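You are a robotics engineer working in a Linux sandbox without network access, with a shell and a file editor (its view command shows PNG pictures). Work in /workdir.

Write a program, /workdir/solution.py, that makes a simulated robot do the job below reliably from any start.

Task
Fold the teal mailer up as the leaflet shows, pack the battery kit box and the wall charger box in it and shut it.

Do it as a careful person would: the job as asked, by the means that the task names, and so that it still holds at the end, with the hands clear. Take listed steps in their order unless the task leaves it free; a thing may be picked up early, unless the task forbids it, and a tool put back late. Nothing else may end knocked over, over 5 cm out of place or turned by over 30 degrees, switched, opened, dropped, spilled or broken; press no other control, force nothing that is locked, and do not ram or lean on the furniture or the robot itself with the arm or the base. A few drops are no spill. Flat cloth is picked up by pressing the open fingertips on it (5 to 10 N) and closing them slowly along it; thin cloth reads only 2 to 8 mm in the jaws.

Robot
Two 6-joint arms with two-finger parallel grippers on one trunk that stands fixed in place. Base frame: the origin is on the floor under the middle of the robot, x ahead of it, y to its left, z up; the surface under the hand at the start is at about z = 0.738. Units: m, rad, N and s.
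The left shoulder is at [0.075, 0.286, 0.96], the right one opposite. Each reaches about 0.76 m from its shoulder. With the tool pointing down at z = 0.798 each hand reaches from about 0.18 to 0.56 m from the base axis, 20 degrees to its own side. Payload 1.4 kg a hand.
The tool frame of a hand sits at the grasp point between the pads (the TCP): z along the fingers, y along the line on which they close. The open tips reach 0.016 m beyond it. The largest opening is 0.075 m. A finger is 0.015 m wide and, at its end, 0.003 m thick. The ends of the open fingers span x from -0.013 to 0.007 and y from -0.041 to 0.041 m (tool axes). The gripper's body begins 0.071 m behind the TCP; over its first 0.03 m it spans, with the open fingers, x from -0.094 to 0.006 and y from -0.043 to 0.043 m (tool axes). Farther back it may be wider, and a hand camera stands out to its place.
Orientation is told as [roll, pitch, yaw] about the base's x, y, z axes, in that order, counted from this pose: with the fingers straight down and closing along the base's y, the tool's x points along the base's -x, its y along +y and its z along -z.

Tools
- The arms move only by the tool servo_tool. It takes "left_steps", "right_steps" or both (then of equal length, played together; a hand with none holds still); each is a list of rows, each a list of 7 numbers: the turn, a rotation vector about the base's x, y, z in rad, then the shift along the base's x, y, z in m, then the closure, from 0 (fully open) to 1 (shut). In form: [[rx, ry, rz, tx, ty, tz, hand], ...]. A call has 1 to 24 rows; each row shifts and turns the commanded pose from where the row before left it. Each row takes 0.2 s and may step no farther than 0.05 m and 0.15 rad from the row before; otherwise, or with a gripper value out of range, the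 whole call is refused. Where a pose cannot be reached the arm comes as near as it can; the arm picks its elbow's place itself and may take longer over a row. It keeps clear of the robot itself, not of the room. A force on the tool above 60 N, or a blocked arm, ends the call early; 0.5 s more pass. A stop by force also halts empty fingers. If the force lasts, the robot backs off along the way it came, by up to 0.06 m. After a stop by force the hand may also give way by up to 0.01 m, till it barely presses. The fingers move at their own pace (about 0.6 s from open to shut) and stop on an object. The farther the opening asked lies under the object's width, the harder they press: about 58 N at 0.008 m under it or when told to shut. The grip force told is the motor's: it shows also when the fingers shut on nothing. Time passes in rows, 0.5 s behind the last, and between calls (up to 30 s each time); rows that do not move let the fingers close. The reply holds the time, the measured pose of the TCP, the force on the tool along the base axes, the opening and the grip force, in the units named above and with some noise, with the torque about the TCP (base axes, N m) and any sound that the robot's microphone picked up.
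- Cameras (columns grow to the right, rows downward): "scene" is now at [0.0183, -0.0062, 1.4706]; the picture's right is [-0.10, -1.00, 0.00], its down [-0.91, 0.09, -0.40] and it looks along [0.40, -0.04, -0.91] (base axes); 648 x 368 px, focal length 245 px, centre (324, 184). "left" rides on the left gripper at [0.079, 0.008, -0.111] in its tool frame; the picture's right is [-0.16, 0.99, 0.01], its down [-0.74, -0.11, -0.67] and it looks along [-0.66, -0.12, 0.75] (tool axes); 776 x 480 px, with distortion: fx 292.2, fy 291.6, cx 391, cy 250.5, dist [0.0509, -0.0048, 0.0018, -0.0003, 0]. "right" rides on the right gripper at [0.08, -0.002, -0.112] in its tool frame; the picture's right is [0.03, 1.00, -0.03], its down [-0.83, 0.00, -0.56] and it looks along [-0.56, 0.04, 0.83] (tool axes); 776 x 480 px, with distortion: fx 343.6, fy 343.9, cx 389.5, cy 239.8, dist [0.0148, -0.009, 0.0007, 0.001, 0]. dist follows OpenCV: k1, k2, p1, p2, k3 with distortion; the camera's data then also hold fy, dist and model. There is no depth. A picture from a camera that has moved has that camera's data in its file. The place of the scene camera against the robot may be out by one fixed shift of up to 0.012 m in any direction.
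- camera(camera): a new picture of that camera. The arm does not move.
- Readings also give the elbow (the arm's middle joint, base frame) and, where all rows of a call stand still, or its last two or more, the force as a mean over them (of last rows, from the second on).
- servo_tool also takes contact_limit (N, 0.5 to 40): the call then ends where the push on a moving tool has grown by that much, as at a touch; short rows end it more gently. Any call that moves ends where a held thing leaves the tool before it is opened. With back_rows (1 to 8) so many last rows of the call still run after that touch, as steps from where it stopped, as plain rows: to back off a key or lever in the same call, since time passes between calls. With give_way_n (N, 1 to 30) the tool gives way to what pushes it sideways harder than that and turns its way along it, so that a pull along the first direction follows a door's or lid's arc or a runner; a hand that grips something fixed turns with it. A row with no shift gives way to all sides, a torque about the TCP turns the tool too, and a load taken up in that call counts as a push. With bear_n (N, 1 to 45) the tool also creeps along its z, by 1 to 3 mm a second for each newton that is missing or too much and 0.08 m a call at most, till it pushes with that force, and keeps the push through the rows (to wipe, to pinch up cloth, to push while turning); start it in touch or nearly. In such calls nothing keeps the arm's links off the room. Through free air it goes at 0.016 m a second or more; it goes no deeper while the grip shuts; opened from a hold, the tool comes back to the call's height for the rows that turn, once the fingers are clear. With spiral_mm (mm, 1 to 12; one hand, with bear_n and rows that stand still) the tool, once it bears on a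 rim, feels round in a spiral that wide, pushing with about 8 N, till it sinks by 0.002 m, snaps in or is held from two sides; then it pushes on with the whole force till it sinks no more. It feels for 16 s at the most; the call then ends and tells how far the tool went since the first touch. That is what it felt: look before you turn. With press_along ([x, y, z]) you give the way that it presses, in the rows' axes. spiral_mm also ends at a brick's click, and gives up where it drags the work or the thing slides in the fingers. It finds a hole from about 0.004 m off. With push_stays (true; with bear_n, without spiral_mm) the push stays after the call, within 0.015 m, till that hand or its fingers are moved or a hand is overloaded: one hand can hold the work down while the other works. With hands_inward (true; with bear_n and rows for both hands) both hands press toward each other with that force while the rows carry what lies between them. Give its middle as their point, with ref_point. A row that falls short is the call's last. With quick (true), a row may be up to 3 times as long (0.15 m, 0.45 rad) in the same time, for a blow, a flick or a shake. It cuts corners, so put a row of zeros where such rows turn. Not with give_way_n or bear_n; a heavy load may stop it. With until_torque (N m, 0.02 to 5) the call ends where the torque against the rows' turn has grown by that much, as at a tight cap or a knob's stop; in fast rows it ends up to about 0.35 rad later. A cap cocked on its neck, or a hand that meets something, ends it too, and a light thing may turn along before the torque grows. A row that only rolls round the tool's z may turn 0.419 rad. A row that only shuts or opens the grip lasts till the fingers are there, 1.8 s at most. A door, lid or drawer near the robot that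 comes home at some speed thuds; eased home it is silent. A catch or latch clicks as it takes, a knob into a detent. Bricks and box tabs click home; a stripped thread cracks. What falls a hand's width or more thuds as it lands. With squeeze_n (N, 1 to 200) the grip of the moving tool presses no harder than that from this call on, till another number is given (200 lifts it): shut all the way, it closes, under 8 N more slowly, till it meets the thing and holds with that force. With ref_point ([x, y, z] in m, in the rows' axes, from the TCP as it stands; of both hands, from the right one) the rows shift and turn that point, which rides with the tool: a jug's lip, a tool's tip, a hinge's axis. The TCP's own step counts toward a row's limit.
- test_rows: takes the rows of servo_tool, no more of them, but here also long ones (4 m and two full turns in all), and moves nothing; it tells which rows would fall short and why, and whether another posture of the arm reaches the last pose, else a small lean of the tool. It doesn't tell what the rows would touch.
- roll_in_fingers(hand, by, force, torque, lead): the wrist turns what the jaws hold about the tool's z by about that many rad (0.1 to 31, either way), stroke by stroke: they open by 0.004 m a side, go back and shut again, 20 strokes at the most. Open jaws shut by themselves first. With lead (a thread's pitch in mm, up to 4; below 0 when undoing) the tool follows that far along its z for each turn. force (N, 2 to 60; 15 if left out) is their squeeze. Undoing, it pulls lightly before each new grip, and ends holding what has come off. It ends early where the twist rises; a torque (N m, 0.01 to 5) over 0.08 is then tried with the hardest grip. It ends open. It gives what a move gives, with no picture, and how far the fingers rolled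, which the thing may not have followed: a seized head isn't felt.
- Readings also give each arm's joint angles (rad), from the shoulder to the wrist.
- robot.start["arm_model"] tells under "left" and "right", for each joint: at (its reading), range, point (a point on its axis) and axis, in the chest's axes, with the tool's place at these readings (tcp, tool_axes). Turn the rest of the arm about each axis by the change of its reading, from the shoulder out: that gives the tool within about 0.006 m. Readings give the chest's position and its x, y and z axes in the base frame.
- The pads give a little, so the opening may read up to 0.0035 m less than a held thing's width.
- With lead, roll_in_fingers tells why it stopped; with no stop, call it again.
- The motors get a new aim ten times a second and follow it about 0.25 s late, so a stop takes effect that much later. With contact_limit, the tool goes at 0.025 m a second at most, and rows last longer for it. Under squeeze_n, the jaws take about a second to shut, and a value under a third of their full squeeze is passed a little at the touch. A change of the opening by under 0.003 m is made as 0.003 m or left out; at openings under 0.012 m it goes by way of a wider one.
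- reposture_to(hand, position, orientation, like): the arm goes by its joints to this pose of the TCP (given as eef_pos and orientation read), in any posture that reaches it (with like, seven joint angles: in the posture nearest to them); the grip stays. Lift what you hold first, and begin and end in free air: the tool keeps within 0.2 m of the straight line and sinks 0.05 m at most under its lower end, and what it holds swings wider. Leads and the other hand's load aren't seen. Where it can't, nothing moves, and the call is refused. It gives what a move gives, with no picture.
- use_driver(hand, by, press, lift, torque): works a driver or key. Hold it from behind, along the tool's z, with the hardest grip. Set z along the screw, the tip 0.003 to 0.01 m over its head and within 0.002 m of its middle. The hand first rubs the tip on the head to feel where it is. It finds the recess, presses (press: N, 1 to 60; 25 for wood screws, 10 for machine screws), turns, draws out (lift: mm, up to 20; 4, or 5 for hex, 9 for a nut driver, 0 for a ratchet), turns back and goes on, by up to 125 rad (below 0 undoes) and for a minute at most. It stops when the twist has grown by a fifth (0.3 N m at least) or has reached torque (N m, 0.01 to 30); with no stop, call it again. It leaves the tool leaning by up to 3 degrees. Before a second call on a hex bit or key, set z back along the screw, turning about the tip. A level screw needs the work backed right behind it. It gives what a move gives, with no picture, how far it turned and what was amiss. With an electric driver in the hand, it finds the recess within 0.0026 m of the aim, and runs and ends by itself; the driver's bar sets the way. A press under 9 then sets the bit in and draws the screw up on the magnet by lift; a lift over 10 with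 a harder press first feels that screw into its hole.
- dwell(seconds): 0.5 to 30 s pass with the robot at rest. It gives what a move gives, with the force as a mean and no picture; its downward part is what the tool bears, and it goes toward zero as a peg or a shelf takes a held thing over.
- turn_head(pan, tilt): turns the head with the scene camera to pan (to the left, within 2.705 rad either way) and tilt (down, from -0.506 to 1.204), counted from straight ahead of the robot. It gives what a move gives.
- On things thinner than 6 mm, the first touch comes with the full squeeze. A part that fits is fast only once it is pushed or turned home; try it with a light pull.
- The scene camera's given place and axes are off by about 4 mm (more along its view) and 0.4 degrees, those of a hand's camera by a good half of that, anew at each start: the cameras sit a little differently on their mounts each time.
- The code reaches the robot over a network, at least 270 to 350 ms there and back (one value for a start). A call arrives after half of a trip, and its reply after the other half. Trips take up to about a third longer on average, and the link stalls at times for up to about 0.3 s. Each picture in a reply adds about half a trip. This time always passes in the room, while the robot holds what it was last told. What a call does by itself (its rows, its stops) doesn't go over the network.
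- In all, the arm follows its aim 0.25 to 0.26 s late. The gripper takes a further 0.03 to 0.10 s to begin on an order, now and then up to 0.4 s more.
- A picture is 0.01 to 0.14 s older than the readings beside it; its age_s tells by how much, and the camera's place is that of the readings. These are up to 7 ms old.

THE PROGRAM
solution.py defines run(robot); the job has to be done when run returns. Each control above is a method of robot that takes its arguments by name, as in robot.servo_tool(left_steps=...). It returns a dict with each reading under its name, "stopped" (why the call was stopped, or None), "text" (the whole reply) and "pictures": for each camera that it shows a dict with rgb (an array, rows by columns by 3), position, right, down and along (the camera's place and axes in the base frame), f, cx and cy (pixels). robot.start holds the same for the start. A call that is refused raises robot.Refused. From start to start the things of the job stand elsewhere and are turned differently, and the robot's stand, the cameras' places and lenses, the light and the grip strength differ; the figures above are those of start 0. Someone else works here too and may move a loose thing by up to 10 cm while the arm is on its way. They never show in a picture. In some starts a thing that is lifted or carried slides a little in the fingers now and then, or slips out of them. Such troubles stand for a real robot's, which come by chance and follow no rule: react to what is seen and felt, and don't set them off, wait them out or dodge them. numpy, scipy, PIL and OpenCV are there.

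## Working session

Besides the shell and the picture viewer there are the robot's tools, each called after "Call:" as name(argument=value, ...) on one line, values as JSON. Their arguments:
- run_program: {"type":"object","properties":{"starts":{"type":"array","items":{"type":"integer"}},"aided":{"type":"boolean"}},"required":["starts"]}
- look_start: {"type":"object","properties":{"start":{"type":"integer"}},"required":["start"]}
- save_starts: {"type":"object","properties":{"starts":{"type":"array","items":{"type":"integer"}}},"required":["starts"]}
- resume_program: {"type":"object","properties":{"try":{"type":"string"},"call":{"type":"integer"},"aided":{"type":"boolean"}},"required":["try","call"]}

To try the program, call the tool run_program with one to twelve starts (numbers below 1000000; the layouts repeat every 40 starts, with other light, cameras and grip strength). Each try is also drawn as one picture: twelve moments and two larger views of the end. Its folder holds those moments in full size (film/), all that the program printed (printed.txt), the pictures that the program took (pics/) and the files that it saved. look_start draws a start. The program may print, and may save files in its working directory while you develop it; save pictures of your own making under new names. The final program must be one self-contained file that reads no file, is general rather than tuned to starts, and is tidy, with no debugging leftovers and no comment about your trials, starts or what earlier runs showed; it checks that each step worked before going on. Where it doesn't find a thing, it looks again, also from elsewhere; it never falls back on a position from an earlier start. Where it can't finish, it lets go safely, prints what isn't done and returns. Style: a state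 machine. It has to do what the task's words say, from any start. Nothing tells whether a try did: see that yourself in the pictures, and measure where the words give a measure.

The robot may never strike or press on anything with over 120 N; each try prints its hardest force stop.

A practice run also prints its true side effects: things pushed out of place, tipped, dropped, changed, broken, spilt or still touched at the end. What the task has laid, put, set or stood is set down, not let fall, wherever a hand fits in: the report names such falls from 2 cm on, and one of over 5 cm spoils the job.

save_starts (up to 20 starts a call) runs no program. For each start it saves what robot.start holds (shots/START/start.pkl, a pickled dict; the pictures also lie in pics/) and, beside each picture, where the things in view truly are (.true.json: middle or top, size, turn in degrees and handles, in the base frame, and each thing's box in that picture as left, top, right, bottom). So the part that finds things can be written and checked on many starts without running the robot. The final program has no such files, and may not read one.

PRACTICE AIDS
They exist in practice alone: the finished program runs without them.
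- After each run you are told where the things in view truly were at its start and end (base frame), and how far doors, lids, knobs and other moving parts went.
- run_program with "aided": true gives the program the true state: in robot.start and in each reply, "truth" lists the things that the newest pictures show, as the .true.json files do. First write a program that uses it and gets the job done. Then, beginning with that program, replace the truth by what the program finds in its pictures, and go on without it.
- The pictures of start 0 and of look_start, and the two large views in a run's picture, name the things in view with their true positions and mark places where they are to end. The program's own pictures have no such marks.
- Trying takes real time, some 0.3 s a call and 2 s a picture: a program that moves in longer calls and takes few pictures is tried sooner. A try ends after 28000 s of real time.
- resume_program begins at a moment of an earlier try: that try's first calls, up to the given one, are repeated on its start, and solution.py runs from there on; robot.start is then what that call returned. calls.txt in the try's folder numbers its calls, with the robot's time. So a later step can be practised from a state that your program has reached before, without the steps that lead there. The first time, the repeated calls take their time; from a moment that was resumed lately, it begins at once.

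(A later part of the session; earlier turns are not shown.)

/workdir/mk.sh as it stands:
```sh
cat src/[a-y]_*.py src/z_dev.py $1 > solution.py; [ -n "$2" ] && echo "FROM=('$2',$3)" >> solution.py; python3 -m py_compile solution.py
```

```bash
cd /workdir && cat src/m_job.py
```

```text
# ---------------------------------------------------------------- looking and handling

TABLE_ABOUT = 0.738


class Cramped(Trouble):
    """There is no room for a motion."""


class Moved(Trouble):
    """A thing no longer lies where it was seen."""


def hidden_creases(m):
    """The creases that can hardly be seen under a side wall that is rolled over, or that the latched sides hold fast."""
    fast = ["front", "back", "left outer", "right outer"] if all(map(m.latched, HANDS)) else []
    return fast + [name for side in HANDS if m.angles[side + " outer"] > 30 for name in side_parts(side)[1 if m.rolled(side) else 3:]]


def doubts(m, changed=()):
    """How far the mailer may be off from what is known of it."""
    fast = [name for side in HANDS if m.latched(side) for name in (side + " outer", "front", "back")]
    fast += ["lid"] if m.angles["lid"] > 25 else []
    creases = [0.5 if name in hidden_creases(m) else 12 if name in changed else 1.5 if name in fast else 6 if m.angles[name] > 6 else 2
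               for name in NAMES[1:]]
    return spread(0.008, 0.05, creases, tilt=0.1 if 3 < m.angles["back"] < 35 else 0.002)


def track_mailer(views, states):
    """Fit the mailer to pictures after a step that was to lead it through these states, and may have stopped short."""
    changed = [name for name in NAMES[1:] if np.ptp([state.angles[name] for state in states]) > 4]

    def best(guesses, *others):
        return max([*others, *(Sighting(views, guess, doubts(guess, changed)) for guess in guesses)],
                   key=lambda seen: (max(seen.mailer.angles.values()) < 140, seen.score))

    def differ(a, b):
        return np.abs(a.stack - b.stack)[:, :3, :3].max() > 0.25 or np.abs(a.place - b.place)[:3, 3].max() > 0.015

    guesses = []
    for state in states[::-1]:
        rocked = [state.lying(), state.lying(state.angles["back"])] if 3 < state.angles["back"] < 70 else [state]
        guesses += [guess for guess in rocked if all(differ(guess, other) for other in guesses)]
    seen = best(guesses)
    for share, turn in ((0.5, 45), (0.35, 180)):
        if seen.share() < share:
            seen = best([search_mailer(views[-1], guess, turn) for guess in {states[0], states[-1]}], seen)
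    for crease in NAMES[1:]:
        shares = [seen.share(name, unseen=crease not in changed) for name in NAMES if crease in (name, PANELS[name].parent)]
        if min(shares) < 0.4 and crease not in hidden_creases(seen.mailer):
            angle = seen.best_angle(crease)
            if abs(angle - seen.mailer.angles[crease]) > 7:
                seen = best([seen.mailer.bent({crease: angle})], seen)
    if max(state.angles["lid"] for state in states) > 25:
        lid, likeness = lid_angle(seen)
        if likeness > 0.8:
            changed = ["flap"]
            return best([seen.mailer.bent({"lid": lid, "flap": flap, **wings}) for flap in (50, 70, 90, 105)
                         for wings in ({}, {side + " wing": 88 for side in HANDS})])
    return best([seen.mailer])


def pairs(m, motion, hold, hands=HANDS):
    return [{hand: partial(motion, m.lying()), OTHER[hand]: partial(hold, m)} for hand in hands]


def parts(paths, first, last):
    return {path.hand: path.stops[first:last] for path in paths}


class Worker:
    """Keeps track of the mailer and the boxes, and carries motions out."""

    def __init__(self, robot):
        self.rig = Rig(robot)
        self.arms = self.rig.arms
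        self.planner = Planner(self.arms)
        self.things = self.planner.things
        self.mailer = None
        self.table = None
        self.calibrated_at = None
        self.handling = None
        self.holder = None
        self.passed = []
        self.clicked = set()
        self.filled = False
        self.leeway = 0.005

    @property
    def cartons(self):
        return [self.things[name] for name in CARTONS if name in self.things]

    def best_fit(self, choices, tries):
        """Paths for the choice of motions that fits the room best, and their lack of room."""
        fits = []
        for scatter in (0, 0.5, 0.7, 0.7)[:tries]:
            for motions in choices:
                fits.append(self.planner.fit(motions, scatter))
            paths, lack, _ = min(fits, key=lambda fit: fit[2])
            if lack < 0.004:
                break
        return paths, lack

    def plan(self, *choices, limit=0.016, tries=4):
        paths, lack = self.best_fit(choices, tries)
        if lack > limit:
            raise Cramped("there is no room for a motion")
        return paths

    def travel(self, goals, openings=None):
        """Bring the arms to these joint angles and openings, one after the other."""
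        openings = dict.fromkeys(HANDS, 0.0) | (openings or {})

        def go(hand, q):
            arm = self.arms[hand]
            if np.allclose(q, arm.goal_q, atol=1e-3) and arm.opening == openings[hand]:
                return True
            room = self.planner.lacks(self.planner.bodies(hand, arm.goal_q, openings[hand]), self.mailer).max() < 0.002
            for opening in dict.fromkeys([openings[hand]] * int(room) + [arm.opening]):
                route = self.planner.route(hand, q, opening, self.mailer)
                if route:
                    self.rig.open_to(hand, opening)
                    if not opening and not arm.cargo and arm.width > 0.0012:
                        raise Trouble("the fingers have caught something")
                    self.rig.swing({hand: route})
                    self.rig.open_to(hand, openings[hand])
                    return True
            return False

        waiting = [hand for hand, q in goals.items() if not go(hand, q)]
        if waiting and (waiting[1:] or len(goals) == 1) and not np.any(self.arms[OTHER[waiting[0]]].push):
            go(OTHER[waiting[0]], self.arms[OTHER[waiting[0]]].rest)
        if not all(go(hand, goals[hand]) for hand in waiting):
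            raise Trouble("an arm finds no free way")

    def approach(self, paths):
        self.travel({path.hand: path.joints[0] for path in paths}, {path.hand: path.stops[0].opening for path in paths})

    def follow(self, path, first=1, last=None, holder=None):
        """Go along a part of a path; the holding hand braces against the push. Card that proves stiff is pushed harder."""
        stops = path.stops[first:last]
        cuts = [0] + [k + 1 for k, stop in enumerate(stops[:-1]) if stop.exact or stop.then] + [len(stops)]
        for a, b in zip(cuts, cuts[1:]):
            moves, end = {path.hand: stops[a:b]}, stops[b - 1]
            if holder:
                held = holder.stops[-1]
                moves[holder.hand] = [replace(held, force=held.force - np.multiply(stop.force, [0.5, 0.5, 0]))
                                      for stop in stops[a:b]]
            self.passed += [stop.mailer for stop in stops[a:b]]
            self.rig.move(moves)
            if end.then:
                getattr(self.rig, end.then)(path.hand, end)
            elif end.exact and np.any(end.force):
                self.rig.press_on(path.hand)
                gain = np.linalg.norm(self.arms[path.hand].push) / np.linalg.norm(end.force)
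                stops = [replace(stop, force=np.multiply(stop.force, gain)) for stop in stops]
            elif end.exact:
                self.rig.arrive(path.hand)

    def hold(self, holder):
        self.approach([holder])
        self.check_stayed()
        self.follow(holder)
        self.holder = holder.hand

    def let_go(self, holder):
        self.holder = None
        self.rig.move({holder.hand: holder.stops[-2::-1]})

    def withdraw(self):
        """Let go and draw each hand back along its fingers, as far as there is room."""
        holder, self.holder = self.holder, None
        for hand in sorted(HANDS, key=lambda hand: hand == holder):
            self.rig.relax(None if hand == holder else holder)
            arm = self.arms[hand]
            ways = 0.3 * EZ - 0.8 * arm.goal[:3, 2], EZ + 0.1 * EX
            for back, way in product((0.11, 0.08, 0.05, 0.025), ways) if arm.tip[2, 3] < self.planner.table + 0.25 else ():
                stop = Stop(pose(back * way) @ arm.goal, arm.opening)
                q, miss = arm.solve(stop.pose, arm.goal_q)
                bodies = self.planner.bodies(hand, q, arm.opening)
                if max(miss - 0.01, 0.015 - deck_gap(bodies[1]), self.planner.lack_between(bodies, self.planner.bodies(OTHER[hand]))) < 0.005:
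                    self.rig.move({hand: [stop]})
                    break

    def find_blank(self):
        """Find the flat blank from the head; the level that it lies on tells how the head's camera sits."""
        for pan in (0.1, 0.5, -0.3):
            self.rig.call("turn_head", pan=pan, tilt=1.05)
            view = self.rig.look("scene")
            view.cov = np.diag(np.repeat([0.002, 0.007], 3) ** 2)
            seen = Sighting([view], search_mailer(view, Mailer(pose([0.4, 0.1, TABLE_ABOUT]))), spread(0.01, 0.05, 0.1, 0.01))
            seen = Sighting([view], seen.mailer.lying(), spread(0.005, 0.02, 0.1, 0.01))
            if seen.share() > 0.55:
                self.rig.scene_fix = self.rig.scene_fix @ inv(view.pose) @ seen.cameras[0]
                view.pose = seen.cameras[0]
                self.mailer = Mailer(seen.mailer.lying().place)
                self.planner.table = self.mailer.place[2, 3] - HALF_CARD
                return view
        raise Trouble("the flat mailer is not to be seen")

    def calibrate(self):
        """Learn each arm's errors from how the flat blank looks in its camera."""
        for hand, arm in self.arms.items():
            for figures in SURVEY:
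                paths, lack, _ = self.planner.fit({hand: partial(survey, self.mailer, *figures)})
                if lack > 0.005:
                    continue
                self.approach(paths)
                seen = Sighting([self.rig.look(hand)], self.mailer, spread(1e-5, 1e-5, 0.01, 1e-5, 1e-5))
                if seen.counts[0] > 50 and seen.share() > 0.55:
                    arm.calibrate(seen.cameras[0], seen.cov[-6:, -6:])
            self.travel({hand: arm.rest})
            if len(arm.sightings) < 4:
                raise Trouble("a hand's camera does not find the mailer")
        self.calibrated_at = self.mailer.place

    def spot_cartons(self, views, sought=None):
        """Note where the boxes lie; gives the names of those that no view shows.

        Unless a box is sought, it only counts if it is seen clearly and near to where it was."""
        missing = []
        for name in CARTONS:
            known = name != sought and self.things.get(name)
            found = [(misfit, carton) for view in views for misfit, carton in search_carton(view, name, self.mailer, self.planner.table)
                     if not known or (misfit < 0.25 and np.linalg.norm(gap(known.place, carton.place)[0]) < 0.16)]
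            if found:
                self.things[name] = min(found, key=lambda pair: pair[0])[1]
            else:
                missing.append(name)
        return missing

    def seek(self, name):
        """Look for a box with the hands' cameras, first where it was last seen."""
        spots = [self.things[name].place[:2, 3]] if name in self.things else []
        for x, y in spots + [(x, y) for y in (-0.15, -0.4, 0.1, 0.4) for x in (0.35, 0.55)]:
            hand = "right" if y < 0.15 else "left"
            with suppress(Trouble):
                self.approach(self.plan({hand: partial(look_at, self.mailer, np.array([x, y, self.planner.table]), 330, 70)}))
                if name not in self.spot_cartons([self.rig.look("scene"), self.rig.look(hand)], name):
                    self.handling = None
                    return
        raise Trouble(f"the {name} is not to be found")

    def see(self):
        """See how the mailer and the boxes are now."""
        views = [self.rig.look(name) for name in (*HANDS, "scene")]
        seen = track_mailer(views, [*self.passed, self.mailer])
        if seen.share() < 0.35:
            raise Trouble("the mailer does not look as it should")
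        m = seen.mailer.lying(seen.mailer.tilt * (seen.mailer.tilt > 2))
        for side in filter(m.rolled, HANDS):
            m = m.bent(dict(zip(side_parts(side), [90] * 5 if side in self.clicked else [88, 50, 105, 90, 90])))
        self.clicked = set(filter(m.latched, HANDS))
        if self.clicked:
            upright = 86 + 2 * len(self.clicked)
            m = m.bent({"front": upright, "back": upright, "lid": m.angles["lid"] + m.angles["back"] - upright})
        self.mailer = Mailer(pose((self.planner.table + HALF_CARD - m.hinge[2]) * EZ) @ m.place, m.angles)
        if not self.filled:
            self.spot_cartons(views[::-1])

    def observe(self, expected=None):
        """Step back and look."""
        self.passed.insert(0, self.mailer)
        self.mailer = expected or self.mailer
        self.approach(self.plan({hand: partial(watch, self.mailer) for hand in HANDS}, limit=0.05))
        for hand in HANDS:
            self.rig.fix_aim(hand)
        self.see()
        self.passed = []

    def check_stayed(self):
        """Make sure that nobody has moved the mailer while the arms were on their way."""
        seen = Sighting([self.rig.look("scene")], self.mailer, doubts(self.mailer))
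        shift, turn = gap(self.mailer.place, seen.mailer.place)
        if len(seen.fits) > 25 and (seen.share() < 0.35 or max(np.linalg.norm(shift), abs(turn[2]) / 8) > self.leeway):
            self.leeway += 0.003
            raise Moved("the mailer has been moved")

    def begin(self, *choices):
        paths = self.plan(*choices)
        self.approach(paths[::-1])
        self.check_stayed()
        return paths

    def fold(self, motion, hold, hands=HANDS):
        """One of these hands makes the motion while the other holds the mailer."""
        work, holder = self.plan(*pairs(self.mailer, motion, hold, hands))
        self.hold(holder)
        self.mailer = holder.stops[-1].mailer
        self.approach([work])
        self.rig.clicks, held = 0, sum(stop.held for stop in work.stops)
        try:
            self.follow(work, last=held, holder=holder)
        finally:
            if motion is fold_side:
                self.passed.append(self.mailer.bent(dict(zip(side_parts(work.hand), SPRUNG_SIDE))))
                self.clicked |= {work.hand} if self.rig.clicks else set()
            if motion is tuck_flap:
                self.passed.append(self.mailer.bent(MISSED_TUCK))
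        self.let_go(holder)
        if work.stops[held:]:
            self.follow(work, held)
        self.observe(work.stops[-1].mailer)

    def flatten(self):
        """Tip the mailer back onto its base."""
        holder, = self.plan(*({hand: partial(hold_base, self.mailer)} for hand in HANDS))
        self.hold(holder)
        self.let_go(holder)
        self.observe(self.mailer.lying())

    def slide_mailer(self, spot):
        m = self.mailer.lying()
< truncated lines 316-343 >
...               break
            self.things[name] = found = found.facing(guess.heading)
            if np.linalg.norm((spot_of(found) - spot_of(guess))[:2]) < 0.012 and np.cos(found.heading - guess.heading) > 0.98:
                return self.plan({hand: partial(motion, found)}, tries=1)[0]
        raise Moved(f"the {name} has been moved")

    def fits(self, hand, carton, goal, packing):
        return self.planner.fit({hand: partial(shift_carton, self.mailer, goal, packing, carton)})[1] < 0.006

    def grips(self, hand, carton, packing=False):
        """The box, turned each way that the hand can take it."""
        away = unit(carton.place[:2, 3] - SHOULDER[hand])
        return [end for end in map(carton.facing, (carton.heading, carton.heading + np.pi))
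                if end.place[:2, 0] @ away > -0.3 and self.fits(hand, end, end.place, packing)]

    def beside(self, carton):
        return taken(self.mailer, [other for other in self.cartons if other is not carton])

    def carry(self, name, goals_for):
        """Carry a box to the first that suits of a hand's goals; a box that can't be gripped is drawn nearer instead."""
        carton, gripped = self.things[name], False
        distance = {hand: np.linalg.norm(carton.place[:2, 3] - SHOULDER[hand]) for hand in HANDS}
        for hand in sorted(HANDS, key=lambda hand: distance[hand] + 0.1 * SIDE[hand]):
            if stretch(hand, spot_of(carton)[None])[0] > 0.11:
                continue
            self.travel({OTHER[hand]: self.arms[OTHER[hand]].rest})
            ends = self.grips(hand, carton)
            gripped |= bool(ends)
            for goal in goals_for(hand) if ends else ():
                packing = self.mailer.contains(goal[:3, 3])
                for end in ends:
                    if self.fits(hand, end, goal, packing):
                        self.handling, self.things[name] = name, end
                        self.move_carton(hand, name, partial(shift_carton, self.mailer, goal, packing))
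                        return self.seek(name)
        hand = min(HANDS, key=distance.get)
        if gripped and distance[hand] < 0.45:
            raise Cramped(f"the {name} can't be carried to its place")
        self.travel({OTHER[hand]: self.arms[OTHER[hand]].rest})
        motion, goal = draw_carton, nearer_spot(carton, hand, self.table, self.beside(carton))
        if carton.place[0, 3] < 0.26:
            motion, goal = nudge_carton, pose((0.28 - carton.place[0, 3]) * EX) @ carton.place
        self.handling = name
        self.follow(self.reach_carton(hand, name, partial(motion, self.mailer, goal)))
        self.things[name] = replace(carton, place=goal)
        return self.seek(name)

    def move_carton(self, hand, name, motion):
        rig, arm = self.rig, self.arms[hand]
        path = self.reach_carton(hand, name, motion)
        over, _, around, above, there = path.stops
        self.follow(path, last=3)
        rig.open_to(hand, 0, squeeze_n=7)
        carton = self.things[name]
        if abs(arm.width - carton.size[1]) > 0.008:
            raise Trouble(f"the fingers have missed the {name}")
        arm.cargo = replace(self.things.pop(name), place=inv(around.pose) @ carton.place)
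        try:
            rig.move({hand: [replace(over, opening=0)]})
            self.travel({hand: path.joints[3]})
            rig.settle([hand])
            self.check_stayed()
        except Trouble:
            if abs(arm.width - carton.size[1]) < 0.008:
                self.travel({hand: path.joints[0]})
                self.set_down(hand, around, over)
            raise
        else:
            self.set_down(hand, there, above)
        finally:
            if arm.cargo:
                self.things[name], arm.cargo = replace(carton, place=pose([*arm.tip[:2, 3], self.table.z])), None

    def set_down(self, hand, there, above):
        rig, arm = self.rig, self.arms[hand]
        rig.move({hand: [there.shifted(0.012 * EZ, opening=0, exact=False)]})
        rig.settle([hand])
        rig.move({hand: [there.shifted(-0.001 * EZ, opening=0, speed=0.03)]})
        carton, arm.cargo = arm.cargo, None
        self.things[carton.name] = replace(carton, place=there.pose @ carton.place)
        rig.open_to(hand, there.opening, squeeze_n=200)
        rig.move({hand: [above]})


# ---------------------------------------------------------------- the job

class Stuck(Exception):
    """A step has been tried too often."""


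class Job(Worker):
    """A state machine. Each state checks its step against what was last seen and names the next state;
    after anything is done to the mailer, the checks begin again from the first."""

    def __init__(self, robot):
        super().__init__(robot)
        self.tries = Counter()
        self.state = "survey"

    def count(self, step, most=6):
        self.tries[step] += 1
        if self.tries[step] > most:
            raise Stuck(f"{step} did not work")

    def attempt(self, motion, hold, side=None):
        self.count(f"{side or ''} {motion.__name__}".strip().replace("_", " "))
        with self.needing_room():
            self.fold(motion, hold, [side] if side else HANDS)
        return "clear"

    @contextmanager
    def needing_room(self):
        """A step that finds no room gets the mailer moved elsewhere."""
        self.tries["sliding the mailer"] = 0
        try:
            yield
        except Cramped:
            self.shun_spot(10)
            raise

    def shun_spot(self, weight):
        self.table.snags[self.mailer.flat][tuple(spot_of(self.mailer))] += weight

    def choose_spot(self):
        """The best spot for the mailer; while it is flat, the first folds are planned there beforehand."""
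        m, snags = self.mailer.lying(), self.table.snags[True]
        while (spot := tuple(best_spot(m, self.table))) not in snags and m.flat and len(snags) < 20:
            boxes, there = {name: self.things.pop(name) for name in CARTONS}, Mailer(m.place).at(*spot)
            lack = max(self.best_fit(choices, 1)[1] for choices in (pairs(there, lift_front, hold_back_middle),
                                                                    pairs(there.tipped(8), raise_front, hold_back)))
            snags[spot] = np.clip((lack - 0.005) / 0.002, 0, 4) ** 2
            self.things.update(boxes)
        return np.array(spot)

    def packing_goals(self, carton, side, hand):
        """The box's place in the mailer or, if the hand can't take it at the slant for that, places where it can."""
        if self.grips(hand, carton, True):
            return [self.mailer.place @ pose([0.002, side * (0.06 - carton.size[1] / 2), HALF_CARD])]
        spots = parking_spots(carton, hand, self.table, taken(self.mailer, []) - 0.08, self.beside(carton))
        return (spot for spot in spots if self.grips(hand, replace(carton, place=spot), True))

    def survey(self):
        self.count("finding the things")
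        self.rig.swing({hand: [arm.rest] for hand, arm in self.arms.items()})
        view = self.find_blank()
        missing = self.spot_cartons([view])
        self.calibrate()
        for name in missing:
            self.seek(name)
        self.table = self.things["surroundings"] = Table(view, self.mailer, self.cartons)
        return "clear"

    def clear(self):
        """Put the boxes out of the way of the folding."""
        if all(map(self.mailer.latched, HANDS)):
            return "finish" if self.mailer.closed else "place"
        zone = working_zone(self.mailer, self.table, self.choose_spot())
        for carton in sorted(self.cartons, key=lambda carton: carton.place[0, 3]):
            spots = partial(parking_spots, carton, table=self.table, zone=zone, others=self.beside(carton))
            now, best = crowding(carton, [spot_of(carton), spot_of(replace(carton, place=spots("right")[0]))], zone)
            step = f"moving the {carton.name} aside"
            if now > best + (0.04 if self.tries[step] else 0.005) and self.tries[step] < 6:
                self.count(step)
                self.carry(carton.name, spots)
                return "clear"
        return "place"

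    def place(self):
        """Slide the mailer to where both hands can work on it."""
        m = self.mailer.lying()
        spot = self.choose_spot()
        now, best = awkwardness(m, self.table, np.array([spot_of(m), spot]))
        slides, off = self.tries["sliding the mailer"], np.linalg.norm((spot - spot_of(m)) * [1, 0.6, 0.15])
        fragile = self.mailer.tilt > 10 or m.tucked or (self.filled and m.angles["lid"] > 25 and not self.tries["tuck flap"])
        if now > best + 2 + slides ** 2 and off > 0.008 + 0.003 * slides and slides < 5 and not fragile:
            self.count("sliding the mailer")
            self.slide_mailer(spot)
            return "clear"
        if max(m.angles.values()) < 4 and np.linalg.norm(gap(self.calibrated_at, m.place)[0]) > 0.08:
            self.travel({hand: arm.rest for hand, arm in self.arms.items()})
            self.mailer = Mailer(m.place)
            self.calibrate()
        return "walls"

    def walls(self):
        angles = self.mailer.angles
        if angles["back"] < 3 and angles["front"] < 25:
            side = "left" if self.mailer.heading < 0 else "right"
            bent = [side for side in (side, OTHER[side]) if angles[side + " front ear"] > 6]
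            if not bent and 2 * self.tries["lift front"] > self.tries[side + " lift ear"]:
                return self.attempt(lift_ear, hold_inside, side)
            return self.attempt(lift_front, hold_back_middle, *bent[:1])
        if self.mailer.flat:
            self.attempt(raise_front, hold_back)
            # A lid that has not come up was caught under the leaflet's edge.
            self.table.margin += 0.012 * (self.mailer.angles["back"] < 12 and self.mailer.angles["front"] > 25)
            return "clear"
        if self.mailer.tilt > 4:
            self.count("laying the base flat")
            self.flatten()
            return "clear"
        if angles["back"] < 35:
            return self.attempt(raise_back, hold_base)
        for wall, motion, hold in (("back", crease_back, hold_side), ("front", crease_front, hold_side)):
            if angles[wall] < 86 - 4 * self.tries["crease " + wall] and max(angles[f"{side} {wall} ear"] for side in HANDS) < 45:
                return self.attempt(motion, hold)
        return "ears"

    def ears(self):
        for side in HANDS:
            for ear, motion in ((" back ear", crease_back_ear), (" front ear", twist_front_ear)):
                if self.mailer.angles[side + ear] < 66 and self.mailer.angles[side + " outer"] < 20:
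                    return self.attempt(motion, hold_side, side)
        return "sides"

    def sides(self):
        m = self.mailer
        tries = {side: self.tries[side + " fold side"] for side in HANDS if not m.latched(side)}
        if len(tries) == 1 and m.angles["lid"] > 3 + 2 * sum(self.tries[side + " lean lid"] for side in HANDS):
            return self.attempt(lean_lid, hold_wall, *tries)
        for side in tries:
            outer, top, inner = (m.angles[name] for name in side_parts(side)[:3])
            edge = m.point(side + " inner", 0, SIDE[side] * 250)[2] - m.place[2, 3]
            if edge < 0.015 + 0.003 * (tries[side] - self.tries[side + " lift side"] // 2) and outer < 30:
                return self.attempt(lift_side, hold_inside, side)
            if outer < 32 and top + inner > 60:
                return self.attempt(pull_side, hold_inside, side)
        for side in tries:
            for wall, motion in (("front", stand_front), ("back", stand_back)):
                if len(tries) == 2 and m.angles[wall] < 80 and self.tries["stand " + wall] <= tries[side]:
                    return self.attempt(motion, hold_inside)
            return self.attempt(fold_side, hold_inside, side)
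        return "flaps" if self.filled else "pack"

    def pack(self):
        m = self.mailer
        near, far = sorted(self.cartons, key=lambda carton: np.linalg.norm(gap(carton.place, m.place)[0]))
        for carton, other in ((near, far), (far, near)):
            if not m.contains(carton.points(FLANKS)):
                self.count(f"packing the {carton.name}", 8)
                mine, others = (apply(inv(m.place), box.place[:3, 3])[1] for box in (carton, other))
                side = np.sign(mine * (not m.contains(other.place[:3, 3])) - others)
                with self.needing_room():
                    self.carry(carton.name, partial(self.packing_goals, carton, side))
                return "clear"
        self.filled = True
        for carton in self.cartons:
            del self.things[carton.name]
        return "flaps"

    def flaps(self):
        angles = self.mailer.angles
        if angles["lid"] < 25:
            for side in HANDS:
                if angles[side + " wing"] < 38:
                    return self.attempt(twist_wing, hold_wall, side)
            if angles["flap"] < 36:
                return self.attempt(twist_flap, hold_wall)
        return "shut"

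    def shut(self):
        m = self.mailer
        if m.angles["lid"] < 25:
            self.count("leading the wings in")
            paths = self.begin({hand: partial(lead_wings, m) for hand in HANDS})
            self.passed += [stop.mailer for stop in paths[0].stops]
            self.rig.move(parts(paths, 1, 2))
            self.rig.settle(HANDS)
            self.rig.move(parts(paths, 2, None))
            self.observe(paths[0].stops[-1].mailer.bent({"lid": 45}))
            return "clear"
        if m.tucked:
            self.count("pressing the lid shut")
            path, = self.begin(*({hand: partial(press_lid, m)} for hand in HANDS))
            self.follow(path)
            self.observe(path.stops[-1].mailer)
            return "clear"
        return self.attempt(lift_lid if m.angles["lid"] > 58 else tuck_flap, hold_rim)

    def recover(self):
        """Let go, step back and look again."""
        self.count("recovering", 24)
        self.withdraw()
        if not self.table:
            return "survey"
        with suppress(Trouble):
            self.see()
        self.observe()
        if self.handling:
            self.seek(self.handling)
        return "clear"

    def finish(self):
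        self.travel({hand: arm.rest for hand, arm in self.arms.items()})
        return "done"

    def give_up(self):
        with suppress(Trouble):
            self.withdraw()
            if self.mailer:
                self.finish()
        return "done"

    def step(self):
        try:
            self.state = getattr(self, self.state)()
        except Stuck as why:
            print(f"Not done: {why}, so the mailer is not folded, packed and shut.")
            self.state = "give_up"
        except Trouble as why:
            print(f"In state {self.state}: {why}")
            self.state = "recover"


def run(robot):
    job = Job(robot)
    while job.state != "done":
        job.step()
```

```bash
cd /workdir && sed -n 228,250p src/h_folds.py; cat src/z_dev.py; cat exp/w2.py; cat lg.sh st.sh
```

```text
def crease_front(m, pick, hand, goal=150):
    y, heading, tilt = pick(-35, 12), pick(90, 30), pick(20, 20)
    knots = (45, -120, y, heading, tilt, pick(-23, 20)), (150, -114, y, heading, tilt, pick(-20, 15))
    return push_over(m, "front", "front", knots, goal, 0.28, hand, (-35, 0), firm=95)


def stand_front(m, pick, hand):
    spot = -118, pick(-20, 30), pick(90, 30), pick(20, 20), pick(-22, 20)
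    return push_over(m, "front", "front", [(0, *spot)], 95, 0.08, hand, (-35, 0), rest=87)


def raise_back(m, pick, hand):
    knots = ((20, pick(203, 20), pick(134, 5), pick(3, 30), pick(22, 25), pick(62, 12)),
             (80, pick(182, 10), pick(116, 12), pick(10, 30), pick(8, 25), pick(68, 15)))
    return push_over(m, "back", hand + " wing", knots, 100, 0.35, hand, (0, 60),
                     {"lid": lambda a: 6, hand + " wing": lambda a: 6})


def crease_back(m, pick, hand, goal=150):
    """Push on the wing at first, where there is room, and in the end on the wall itself, so that the lid stays straight."""
    first = pick(186, 6), pick(120, 6)

import pickle, time, os, traceback, glob, hashlib
np.set_printoptions(precision=1, suppress=True, linewidth=200)
TRUE={n:'teal mailer '+{'front':'front wall','back':'back wall','flap':'tuck flap'}.get(n,n.replace('wing','lid wing').replace('outer','outer wall').replace('inner','inner wall').replace('top','wall top')) for n in PANELS if n!='base'}
SHORT={n:{'lid':'lid','flap':'flap'}.get(n,''.join(w[0] if w in HANDS else w[0].upper() for w in n.split())) for n in TRUE}
def log(*a,end='\n'):
    with open('log.txt','a') as f: f.write(' '.join(map(str,a))+end)
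def key_of(r): return hashlib.md5(repr([r.get(k) for k in ('left_eef_pos','right_eef_pos','left_joint angles','right_joint angles','left_force')]).encode()).hexdigest()[:8]
class Spy:
    def __init__(s, robot, n=0):
        s.r=robot; s.n=n; s.start=robot.start; s.Refused=robot.Refused; s.truth={}; s.note(robot.start); s.last=robot.start; s.t=0
    def note(s, r):
        for t in r.get('truth') or []: s.truth[t['name']]=t; t['n']=s.n
        s.t=r.get('time_s',0)
    def __getattr__(s, name):
        f=getattr(s.r,name)
        def g(**k):
            s.n+=1; r=f(**k); s.last=r
            if name=='camera': s.note(r)
            for l in r['text'].split('\n'):
                if not any(l.startswith(p) for p in ('left_','right_','time_s','chest','head pan','left joints','right joints','taken','stops so far')): log('   [%d] %s'%(s.n,l[:110]))
            return r
        return g
def plain(o):
    if isinstance(o,Spy): return None
    if isinstance(o,Counter): return o
    if isinstance(o,dict): return {k:plain(v) for k,v in o.items()}
    if isinstance(o,list): return [plain(v) for v in o]
    if isinstance(o,View): return ('__view__',o.name,dict(rgb=o.rgb,f=o.focal[0],fy=o.focal[1],cx=o.centre[0]+.5,cy=o.centre[1]+.5,dist=o.dist,position=o.pose[:3,3],right=o.pose[:3,0],down=o.pose[:3,1],along=o.pose[:3,2]),o.cov,np.packbits(o.free))
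    if type(o).__name__ in ('Job','Rig','Arm','Planner','Mailer','Carton','Table'): return ('__obj__',type(o).__name__,plain(o.__dict__))
    return o
def rich(o):
    if isinstance(o,Counter): return o
    if isinstance(o,dict): return {k:rich(v) for k,v in o.items()}
    if isinstance(o,list): return [rich(v) for v in o]
    if isinstance(o,tuple) and o and isinstance(o[0],str):
        if o[0]=='__obj__':
            c=globals()[o[1]]; x=c.__new__(c); x.__dict__.update(rich(o[2])); return Mailer(x.place,x.angles) if c is Mailer else x
        if o[0]=='__view__':
            v=View(o[1],o[2]); v.cov=o[3]; v.free=np.unpackbits(o[4])[:v.free.size].reshape(v.free.shape); return v
    return o
def load(path,robot=None):
    n,st=pickle.load(open(path,'rb')); job=rich(st)
    job.arms=job.planner.arms=job.rig.arms; job.things=job.planner.things
    job.rig.robot=Spy(robot,n) if robot else None
    job.__dict__.setdefault('clicked',set()); job.__dict__.setdefault('holder',None); job.__dict__.setdefault('filled',False); job.__dict__.setdefault('leeway',0.005)
    if job.table and not isinstance(job.table.__dict__.get('snags'),dict): job.table.snags={True:Counter(),False:Counter()}
    return job
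def ck(run,n=9999): return load([f for f in sorted(glob.glob('/workdir/runs/%s/ck_*.pkl'%(run+'*'*(len(run)==3)))) if int(f[-9:-5])<=n][-1])
def fm(v,k=1000,p=0): return ','.join('%.*f'%(p,x*k) for x in v)
def told(paths): return ' '.join("%s%s%s"%(p.hand[0], str(np.round(p.values).astype(int).tolist()).replace(' ',''), " ".join("%s%d@%d" % (n, l.max() / MM, l.argmax()) for n, l in zip("RMTDO", p.lacks.T) if l.max() > 0.003)) for p in paths)
def hook(cls,name):
    def deco(f):
        old=getattr(cls,name); setattr(cls,name,lambda *a,**k:f(old,*a,**k))
    return deco
def instrument(job):
    S=job.rig.robot; G=globals(); G['print']=log; tr=track_mailer
    def track(views,states):
        t0=time.process_time(); seen=tr(views,states); before,expected=states[0],states[-1]; m=seen.mailer; T={n:S.truth[t]['now'] for n,t in TRUE.items() if t in S.truth and S.truth[t]['n']>S.n-3}
        pickle.dump(plain(dict(views=views,states=list(states),true=T)),open('sight_%04d.pkl'%S.n,'wb'))
        log(' %d saw %.2f'%(S.n,seen.share()),'@%s/%.1f'%(fm(m.place[:2,3]),m.heading/DEG) if np.linalg.norm((spot_of(m)-spot_of(before))*[1,1,.1])>.003 else '','tilt%.1f'%(np.arccos(m.place[2,2])/DEG) if m.place[2,2]<.9997 else '',
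            *['%s=%.0f%s'%(SHORT[n],a,'(%.0f)'%T[n] if abs(T.get(n,a)-a)>3 else '') for n,a in m.angles.items() if abs(a-before.angles[n])>4 or abs(a-expected.angles[n])>8 or abs(T.get(n,a)-a)>6],'%.0fs'%(time.process_time()-t0))
        return seen
    G['track_mailer']=track
    @hook(Worker,'plan')
    def _(old,s,*c,**k):
        t=time.process_time(); name=next(iter(c[0].values())).func.__name__; lim=k.pop('limit',None); p=old(s,*c,limit=9,**k); l=s.planner.lacks_of(p); b=l[-len(p[0].stops):]
        if name not in ('watch','look_at','shift_carton') or l.max()>0.004: log('%d PLAN'%S.n,name,told(p),'B%d@%d'%(b.max()/MM,b.argmax()) if b.max()>.003 else '','%.0fs'%(time.process_time()-t))
        if l.max()>(lim or old.__kwdefaults__['limit']): raise Cramped("there is no room for a motion")
        return p
    @hook(Rig,'move')
    def _(old,s,paths,**k):
        if STEP and WATCH[0]<=S.n<WATCH[1] and len(next(iter(paths.values())))>1:
            for i in range(len(next(iter(paths.values())))): s.move({h:p[i:i+1] for h,p in paths.items()},**k)
            return
        try: old(s,paths,**k)
        finally:
            B=inv(job.mailer.lying().place)
            with open('moves.txt','a') as f: f.write('%d'%S.n+''.join(' |%s %s e%s F%s p%s w%.1f q%.2f'%(h[0],fm((B@a.tip)[:3,3]),fm(B[:3,:3]@gap(a.goal,a.tip)[0],p=1),fm(B[:3,:3]@a.force,1),fm(B[:3,:3]@a.push,1),a.width*1000,a.q[2]) for h,a in s.arms.items() if h in paths or np.any(a.push))+'\n')
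        if WATCH[0]<=S.n<WATCH[1]:
            for c in WATCH[2:]: s.look(c)
            t=S.truth.get('teal mailer back wall'); log('   %d true'%S.n,'@%s/%.0f'%(fm(t['pivot']),np.arctan2(t['axis'][0],-t['axis'][1])/DEG) if t and t['n']>S.n-3 else '',*['%s=%.0f'%(SHORT[n],S.truth[t]['now']) for n,t in TRUE.items() if t in S.truth and S.truth[t]['n']>S.n-3 and abs(S.truth[t]['now']-job.mailer.angles[n])>3])
    @hook(Worker,'spot_cartons')
    def _(old,s,*a):
        was=dict(s.things); r=old(s,*a)
        for c in s.cartons:
            if c.name not in was or np.linalg.norm(gap(c.place,was[c.name].place)[0])>0.006 or abs(np.sin(c.heading-was[c.name].heading))>0.1: log('  box',c.name[0],fm(c.place[:2,3]),'%.0f'%(c.heading/DEG),'was %s %.0f'%(fm(was[c.name].place[:2,3]),was[c.name].heading/DEG) if c.name in was else '')
        return r
    @hook(Arm,'calibrate')
    def _(old,s,*a): s.fit=old(s,*a)
    @hook(Worker,'calibrate')
    def _(old,s):
        old(s); log('cal',*[np.round(a.fit,1) for a in s.arms.values()])
WATCH=(0,0); UNTIL=lambda job:False; SETUP=lambda job:None
def run(robot):
    if robot.start.get('time_s',9)>1:
        f=glob.glob('/workdir/runs/%s/ck_%04d*.pkl'%FROM) or glob.glob('/workdir/runs/%s*/ck_%04d*.pkl'%FROM)
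        job=load(f[-1],robot); log('resumed',f[-1])
    else: job=Job(Spy(robot))
    instrument(job); S=job.rig.robot; saved=S.n; t0=time.time(); r0=job.tries['recovering']
    try:
        SETUP(job)
        while job.state!='done' and not UNTIL(job) and job.tries['recovering']<r0+MOST:
            job.step()
            if S.n>saved:
                saved=S.n; pickle.dump((S.n,plain(job)),open('ck_%04d_.pkl'%S.n,'wb'))
    except Exception: log(traceback.format_exc()[-900:])
    log('END',job.state,S.n,'real %.0f cpu %.0f'%(time.time()-t0,time.process_time()))
MOST=4; STEP=False
MOST=1; STEP=True; WATCH=(617,900,'scene'); UNTIL=lambda job: job.rig.robot.n>620
for d in "$@"; do for f in runs/$d/log.txt runs/${d}_*/log.txt; do [ -f $f ] || continue; echo "== $f"; sed 's/ [lr][TI]=[-0-9()]*//g; s/  */ /g; s/stopped in row.*the held thing left the tool.*/LEFT/; s/ hand out of reach.*row [0-9]*: / OOR /; s/; the commanded pose.*//; s/ [0-9]s$//; s/^In state /!! /' $f | grep -v "true *$" | grep -v '^cal' | cut -c1-170 | awk '{k=$0; sub(/^ *\[[0-9]*\]/,"",k); if(k==p&&/OOR/)next; p=k; if($2=="saw"){$1="";$2="";printf " >%s",$0}else printf "\n%s",$0}END{print ""}' | sed 's/  */ /g'; done; done
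for d in runs/$1*; do (grep " true" $d/log.txt | sed 's/^ *//'; cat $d/moves.txt) | sort -n -s -k1,1 | sed "s/ q[0-9.]*//g; s/|$2 [^|]*//" | awk '/true/{ $1="";$2=""; printf "%s", $0; next}{printf "\n%s",$0}END{print ""}' | grep '|'; done
```

```bash
cd /workdir && cat src/e_rig.py; sh lg.sh 144_start32 | head -40
```

```text
# ---------------------------------------------------------------- the robot as a whole

class Trouble(Exception):
    """A step did not work out."""


def attitude(heading, tilt=0.0, roll=0.0):
    """A hand's turn, in degrees: its body lies towards the heading from its tips; tilt swings the tips that way."""
    return rotv(heading * DEG * EZ) @ rotv(roll * DEG * EX) @ rotv(-tilt * DEG * EY) @ TOOL_DOWN


@dataclass
class Stop:
    """A pose of the fingertips on a path, the opening (mm) and push (N) there, and what the mailer does then.

    The fingers may touch and clasp what is named. The push acts at a point told from the fingertips."""
    pose: np.ndarray
    opening: float = 0.0
    force: tuple = (0.0, 0.0, 0.0)
    mailer: Mailer = None
    touch: tuple = ()
    clasp: tuple = ()
    speed: float = 0.08
    pause: int = 0
    exact: bool = False
    then: str = None
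    held: bool = True
    trimmed: bool = True
    at: tuple = (0.0, 0.0, 0.0)

    def shifted(self, by, **changes):
        return replace(self, pose=pose(by) @ self.pose, **changes)

    def rows_from(self, last):
        shift, turn = gap(last.pose, self.pose)
        return 1 + int(max(np.linalg.norm(shift) / (0.2 * self.speed), np.linalg.norm(turn) / min(0.1, 1.5 * self.speed),
                           np.linalg.norm(np.subtract(self.force, last.force)) / min(4, 80 * self.speed),
                           abs(self.opening - last.opening) / 8 * (self.speed < 0.07)))


class Rig:
    """Moves the fingertips to true poses and takes pictures."""

    def __init__(self, robot):
        self.robot = robot
        self.arms = {hand: Arm(robot.start, hand) for hand in HANDS}
        self.scene_fix = np.eye(4)
        self.clicks = 0

    def call(self, name, **arguments):
        try:
            reply = getattr(self.robot, name)(**arguments)
        except self.robot.Refused as refusal:
            raise Trouble(f"a call was refused: {refusal}") from refusal
        for arm in self.arms.values():
            arm.take(reply)
        self.clicks += sum(line.count("click") for line in reply["text"].split("\n") if line.startswith("heard"))
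        return reply

    def look(self, name):
        view = View(name, self.robot.camera(camera=name)["pictures"][name])
        if name == "scene":
            view.pose = view.pose @ self.scene_fix
        else:
            arm = self.arms[name]
            arm.q = arm.solve_read(view.pose @ inv(arm.mount), arm.q)
            view.pose = arm.true_camera(arm.q, arm.way)
            doubt = np.interp(len(arm.sightings), [0, 1, 5, 7], [6, 3.5, 2.5, 1])
            view.cov = np.diag(np.repeat([0.003, 0.012], 3) * doubt) ** 2
        for hand, arm in self.arms.items():
            balls = arm.balls(arm.q, arm.width / MM)
            view.hide(np.vstack([balls[:2 * len(FINGER) + 25], balls[-6:]]) if hand == name else balls)
        return view

    def send(self, aims, **options):
        """Send one call's worth of aims. Gives how many are done, and why the call was cut short if it was."""
        rows, passed, ends = {hand: [] for hand in aims}, {hand: [] for hand in aims}, [0]
        count = len(next(iter(aims.values())))
        for k in range(int(np.ceil(count / np.ceil(count / 22)))):
            gaps = {hand: gap(self.arms[hand].aim, aims[hand][k][0]) for hand in aims}
            pieces = 1 + int(max(max(np.linalg.norm(shift) / 0.048, np.linalg.norm(turn) / 0.145)
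                                 for shift, turn in gaps.values()))
            if k and ends[-1] + pieces > 24:
                break
            ends.append(ends[-1] + pieces)
            for hand, (shift, turn) in gaps.items():
                arm, (aim, opening) = self.arms[hand], aims[hand][k]
                rows[hand] += [np.r_[turn / pieces, shift / pieces, np.clip(1 - opening / WIDE, 0, 1)].tolist()] * pieces
                passed[hand] += [blend(arm.aim, aim, (piece + 1) / pieces) for piece in range(pieces)]
                arm.aim = aim
        reply = self.call("servo_tool", **{hand + "_steps": rows[hand] for hand in aims}, **options)
        why = reply["stopped"] or next((line for line in reply["text"].split("\n") if "out of reach" in line), None)
        if not why:
            return len(ends) - 1, None
        row = re.search(r"row (\d+)", why)
        row = np.clip(int(row[1]) if row else 1, 1, ends[-1])
        for hand, arm in self.arms.items():
            if reply["stopped"] or hand + " hand out of reach" in reply["text"]:
                arm.aim, arm.aim_known = read_pose(reply, hand), False
            elif hand in aims:
                arm.aim, arm.aim_known = passed[hand][row - 1], False
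        return int(np.searchsorted(ends, row)) - 1, why

    def play(self, aims, **options):
        """Go through lists of aims. Card that slips from the fingers, or a row a little short, is no reason to stop."""
        hitches, carrying = 0, any(self.arms[hand].cargo for hand in aims)
        while any(aims.values()):
            done, why = self.send(aims, **options)
            if why:
                hitches += 1
                short = re.search(r"short by ([\d.]+) m", why)
                done += hitches * bool(short)
                if hitches > 8 or not (float(short[1]) < 0.05 if short else "left the tool" in why and not carrying):
                    raise Trouble(why)
            aims = {hand: rest[done:] for hand, rest in aims.items()}

    def fix_aim(self, hand):
        """After a call that was cut short, tell the robot the hand's aim anew."""
        arm = self.arms[hand]
        turn = Rotation.from_matrix(arm.aim[:3, :3] @ TOOL_DOWN).as_euler("xyz")
        if arm.aim_known and np.linalg.norm(gap(arm.tip, arm.goal)[0]) < 0.01:
            return
        with suppress(Trouble):
            self.call("reposture_to", hand=hand, position=arm.aim[:3, 3].tolist(), orientation=turn.tolist(),
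                      like=np.insert(arm.aim_q, 2, 0).tolist())
            arm.aim_known = True

    def move(self, paths, **options):
        """Lead the fingertips along straight lines through stops; the hands pass their k-th stops together."""
        arms = {hand: self.arms[hand] for hand in paths}
        last = {hand: Stop(arm.goal, arm.opening, arm.push) for hand, arm in arms.items()}
        rows, first = {hand: [] for hand in paths}, {hand: arm.opening for hand, arm in arms.items()}
        for stops in zip(*paths.values()):
            stops = dict(zip(paths, stops))
            count = max(stops[hand].rows_from(last[hand]) for hand in paths)
            for hand, arm in arms.items():
                a, b = last[hand], stops[hand]
                arm.push_at = b.at
                for u in np.arange(1, count + 1) / count:
                    arm.push = (1 - u) * np.asarray(a.force) + u * np.asarray(b.force)
                    arm.opening = (1 - u) * a.opening + u * b.opening
                    arm.trim *= 1 if b.trimmed else 0.75
                    rows[hand].append(arm.row_to(arm.solve(blend(a.pose, b.pose, u), arm.goal_q)[0]))
                rows[hand] += [arm.row_to(arm.goal_q)] * max(stop.pause for stop in stops.values())
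            last = stops
        if any(opening != first[hand] for hand in paths for _, opening in rows[hand]):
            # The fingers answer about a row sooner than the arm.
            for hand in paths:
                aims, openings = zip(*rows[hand])
                rows[hand] = list(zip(aims + aims[-1:], (first[hand],) + openings))
        self.play(rows, **options)

    def settle(self, hands, within=0.0012, tries=3):
        """Trim the aims until the fingertips rest where they should."""
        for _ in range(tries):
            rows = {}
            for hand in hands:
                arm = self.arms[hand]
                if np.linalg.norm(gap(arm.tip, arm.goal)[0]) > within:
                    goal = arm.goal_q
                    short = goal - arm.q
                    arm.trim += 0.8 * short * (short * arm.way > 0)
                    arm.trim += 0.5 * short * (short * arm.way <= 0)
                    arm.goal_q = goal - short * (np.abs(short) > 0.002)
                    rows[hand] = [arm.row_to(goal)]
            if not rows:
                return
            self.play(rows)

    def arrive(self, hand):
        self.settle([hand], tries=1)
        shift = gap(self.arms[hand].tip, self.arms[hand].goal)[0]
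        if np.linalg.norm(shift) > 0.009 and self.arms[hand].force @ unit(shift) < -4:
            raise Trouble("something is in the way of the fingers")
        self.settle([hand], tries=2)

    def steady(self, hand, stop):
        self.settle([hand], 0.002)

    def check_hold(self, hand, stop):
        if np.linalg.norm(gap(self.arms[hand].tip, stop.pose)[0]) > 0.022:
            raise Trouble("the finger has slipped off the card")

    def check_pinch(self, hand, stop):
        if self.arms[hand].width < 0.0008:
            raise Trouble("the fingers have missed the card")

    def press_on(self, hand, within=0.0012, tries=5):
        """Push harder until the fingertips have got as far as they should against what resists them."""
        arm = self.arms[hand]
        way = unit(arm.push)
        for _ in range(tries):
            short = gap(arm.tip, arm.goal)[0] @ way
            if short < within:
                return
            stiffness = 1 / (way @ arm.compliance() @ way)
            self.move({hand: [Stop(arm.goal, arm.opening, arm.push + min(3.0, 0.3 + stiffness * short) * way)]})

    def slide(self, paths):
        """Drag what the hands hold along these stops, and pull harder at the end until it has come all the way."""
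        arms = {hand: self.arms[hand] for hand in paths}
        offsets = {hand: gap(arm.tip, arm.goal)[0] for hand, arm in arms.items()}
        self.move(paths)
        for _ in range(4):
            shorts = {hand: (gap(arm.tip, arm.goal)[0] - offsets[hand]) * [1, 1, 0] for hand, arm in arms.items()}
            if max(map(np.linalg.norm, shorts.values())) < 0.004:
                return
            self.move({hand: [Stop(arm.goal, arm.opening, arm.push + np.clip(200 * shorts[hand], -1.5, 1.5), pause=1)]
                       for hand, arm in arms.items()})

    def ratchet(self, hand, stop):
        """Squeeze again and again until the doubled wall is as thin as it should be."""
        arm, stop = self.arms[hand], replace(stop, speed=0.08)
        for _ in range(8):
            if arm.width > 0.0105:
                self.move({hand: [replace(stop, opening=arm.width / MM + 7, pause=1), stop]})
        if arm.width < 0.005:
            raise Trouble("the side wall has slipped from the fingers")

    def press_home(self, hand, stop):
        """Press as hard as the robot allows, with the fingers loose and rocked against the wall by turns, until both tabs click."""
        arm = self.arms[hand]
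        for rock in (-4, 2, -5, 4, -3, 5, -4):
            if self.clicks >= 2:
                return
            more = np.clip(49 + 4 * (rock < 0) - np.linalg.norm(arm.force), -4, min(8, 64 - np.linalg.norm(arm.push)))
            rocked = pose(stop.at, rotv(SIDE[hand] * rock * DEG * stop.pose[0, :3])) @ pose(np.negative(stop.at))
            self.move({hand: [replace(stop, pose=stop.pose @ rocked, opening=stop.opening + 4 * (rock < 0),
                                      force=arm.push + more * unit(arm.push))]})

    def relax(self, holder=None):
        """Let the arms rest where they are and open the fingers; only a hand that holds the mailer down goes on doing so."""
        for hand, arm in self.arms.items():
            arm.push, arm.trim, arm.goal_q = -10.0 * (hand == holder) * EZ, np.zeros(6), arm.q
            if not arm.cargo and arm.width > 0.001 and hand != holder:
                arm.opening = np.clip(arm.width / MM + 12, 44, WIDE)
        self.play({hand: [arm.row_to(arm.q)] * 3 for hand, arm in self.arms.items()}, squeeze_n=200)

    def open_to(self, hand, opening, **options):
        if opening != self.arms[hand].opening:
            self.arms[hand].opening = opening
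            self.play({hand: [(self.arms[hand].aim, opening)]}, **options)

    def swing(self, routes):
        """Go by the joints through these lists of joint angles, all hands in the same time."""
        ways, lengths = {}, {}
        for hand, route in routes.items():
            arm = self.arms[hand]
            knots = [arm.goal_q, *route]
            ways[hand] = np.vstack([knots[0]] + [np.linspace(a, b, 9)[1:] for a, b in zip(knots, knots[1:])])
            poses = [arm.chain(q)[0] for q in ways[hand]]
            lengths[hand] = np.cumsum([0] + [max(np.linalg.norm(shift) / 0.04, np.linalg.norm(turn) / 0.13, 1e-6)
                                             for shift, turn in map(gap, poses, poses[1:])])
        sizes = np.r_[0.3, np.ones(int(max(length[-1] for length in lengths.values()))), 0.5, 0.2, 0.06]
        rows = {}
        for hand, length in lengths.items():
            arm, rows[hand] = self.arms[hand], []
            for u in np.cumsum(sizes) / sizes.sum() * length[-1]:
                arm.trim *= 0.7
                rows[hand].append(arm.row_to(np.array([np.interp(u, length, joint) for joint in ways[hand].T])))
        self.play(rows)
        for hand in routes:
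            self.arms[hand].learn_lag()
== runs/144_start32/log.txt

 box b 586,-121 -18 
 box w 453,-166 73 
90 PLAN drag l[30,5] r[30,5] > 0.95 @404,128/3.4
108 PLAN lift_front l[54,109,10] r[104,72,100,11,-11] > 0.92 @406,130/2.5 tilt9.9 B=10
127 PLAN raise_front l[57,68,11,-12,-22] r[110,74,92,14,-11] 10s > 0.95 @421,134/2.0 F=40 B=22
146 PLAN raise_back r[202,133,4,20,66,182,122,12,5,69] l[4,-1,59,25,-24] > 0.96 B=43
158 PLAN crease_back r[186,123,8,15,71,21,12,69,134,82,-10,-9,28] l[0,200,85,35] 33s > 0.90 B=79 lBE=-1(-7)
176 PLAN crease_back r[185,122,15,16,67,23,15,70,134,82,-11,-10,31]M3@6 l[0,201,85,36] > 0.91
195 PLAN crease_front r[-35,90,20,-23,-20] l[0,200,85,35] > 0.86 F=85 lFE=-5 rFE=-6
218 PLAN crease_back_ear l[-2,8,59,-14,17,62,-12,45,16,52,27,-42,16] r[0,200,85,35] > 0.85 lBE=0 lW=-80 rW=-4
234 PLAN crease_back_ear l[-2,8,59,-14,16,62,-12,45,16,52,27,-42,16] r[0,200,85,35] > 0.89 B=64 lBE=83
250 PLAN twist_front_ear l[0,15] r[0,200,85,35] > 0.89 lFE=83
268 PLAN crease_back_ear r[-2,8,59,-15,17,62,-15,47,17,52,27,-42,15] l[0,200,85,35] > 0.88 rBE=83
284 PLAN twist_front_ear r[-3,17] l[0,200,85,35] > 0.89 rFE=84
302 PLAN lift_side l[0,11] r[-12,35,45,26,12] > 0.88
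320 PLAN lift_side r[0,11] l[-12,35,45,26,12] > 0.88
335 PLAN stand_back r[191,136,1,8,60] l[-8,32,29,32,11]M4@1 B10@6 11s > 0.84 B=84
347 PLAN fold_side l[9,14,34,50] r[-9,36,55,27,8]
 [360] heard: click, click > 0.78 F=88 lFE=83(90) lBE=81(90) lO=89
369 PLAN fold_side r[12,16,34,57] l[-11,41,61,27,-2]
 [385] LEFT
 [386] LEFT
 [388] heard: click, click > 0.74 rO=90
399 PLAN drag l[-30,42,25] > 0.74 @423,69/0.5
470 PLAN twist_wing l[2,222,59,17] r[-30,42,25] > 0.70 lW=-80
487 PLAN twist_wing l[3,222,59,17] r[-30,42,25] > 0.69 @421,62/0.9 lW=-80
504 PLAN twist_wing l[3,222,59,17] r[-30,42,25] > 0.70 lW=-80
521 PLAN twist_wing l[3,222,59,17] r[-30,42,25] > 0.68 lW=-79
538 PLAN twist_wing l[3,222,59,17] r[-30,42,25] > 0.68 lW=-80
555 PLAN twist_wing l[3,222,59,17] r[-30,42,25] > 0.69 lW=-80
Not done: left twist wing did not work, so the mailer is not folded, packed and shut.
END done 576 real 1839 cpu 169
```

```bash
cd /workdir && sed -n '/^def twist_front_ear/,/^def lift_side/p' src/h_folds.py | tail -22; echo "MOST=1; STEP=True; WATCH=(218,900,'scene'); UNTIL=lambda job: job.rig.robot.n>220" > exp/w2.py; sh mk.sh exp/w2.py 144_start32 218
```

```text
    def stop(angle, opening, wall=84.0, facing=None, **changes):
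        now = m.bent({ear: angle, "front": wall})
        turn = rotv((wall - 90) * DEG * EY) @ attitude(SIDE[hand] * (90 - (facing or angle)), tilt)
        tips = pose(now.point(ear, -111, SIDE[hand] * 146), m.level @ turn)
        return Stop(tips, opening, mailer=now, touch=(ear, "front"), **changes)

    around, sprung = stop(m.angles[ear], 40, m.angles["front"], first), stop(92, 36)
    return [around.shifted(0.035 * EZ, exact=True), around, replace(around, opening=0, pause=2),
            *(stop(angle, 0) for angle in np.linspace(first, goal, 7)[:-1]), stop(goal, 0, pause=4),
            stop(125, 0), stop(92, 0), sprung, sprung.shifted(0.035 * EZ, mailer=m.bent({ear: kept(goal)}))]


def crease_back_ear(m, pick, hand, goal=155):
    """The hand keeps outside the wing until it is in front of it. The limp wall is first drawn upright and then pushed back."""
    turns = (0, -2, 8, 59), (45, -15, 17, 62), (88, -15, 47, 17), (150, 52, 27, -42)
    knots = [(angle, 109, 152, pick(heading, 25), pick(tilt, 10), pick(roll, 12)) for angle, heading, tilt, roll in turns]
    return push_over(m, hand + " back ear", hand + " back ear", knots, goal, 0.04, hand, (pick(15, 20), 28),
                     {"back": lambda a: np.interp(a, [60, 90, 150], [82, 78, 68]) - m.angles["back"]})


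def lift_side(m, pick, hand):
```

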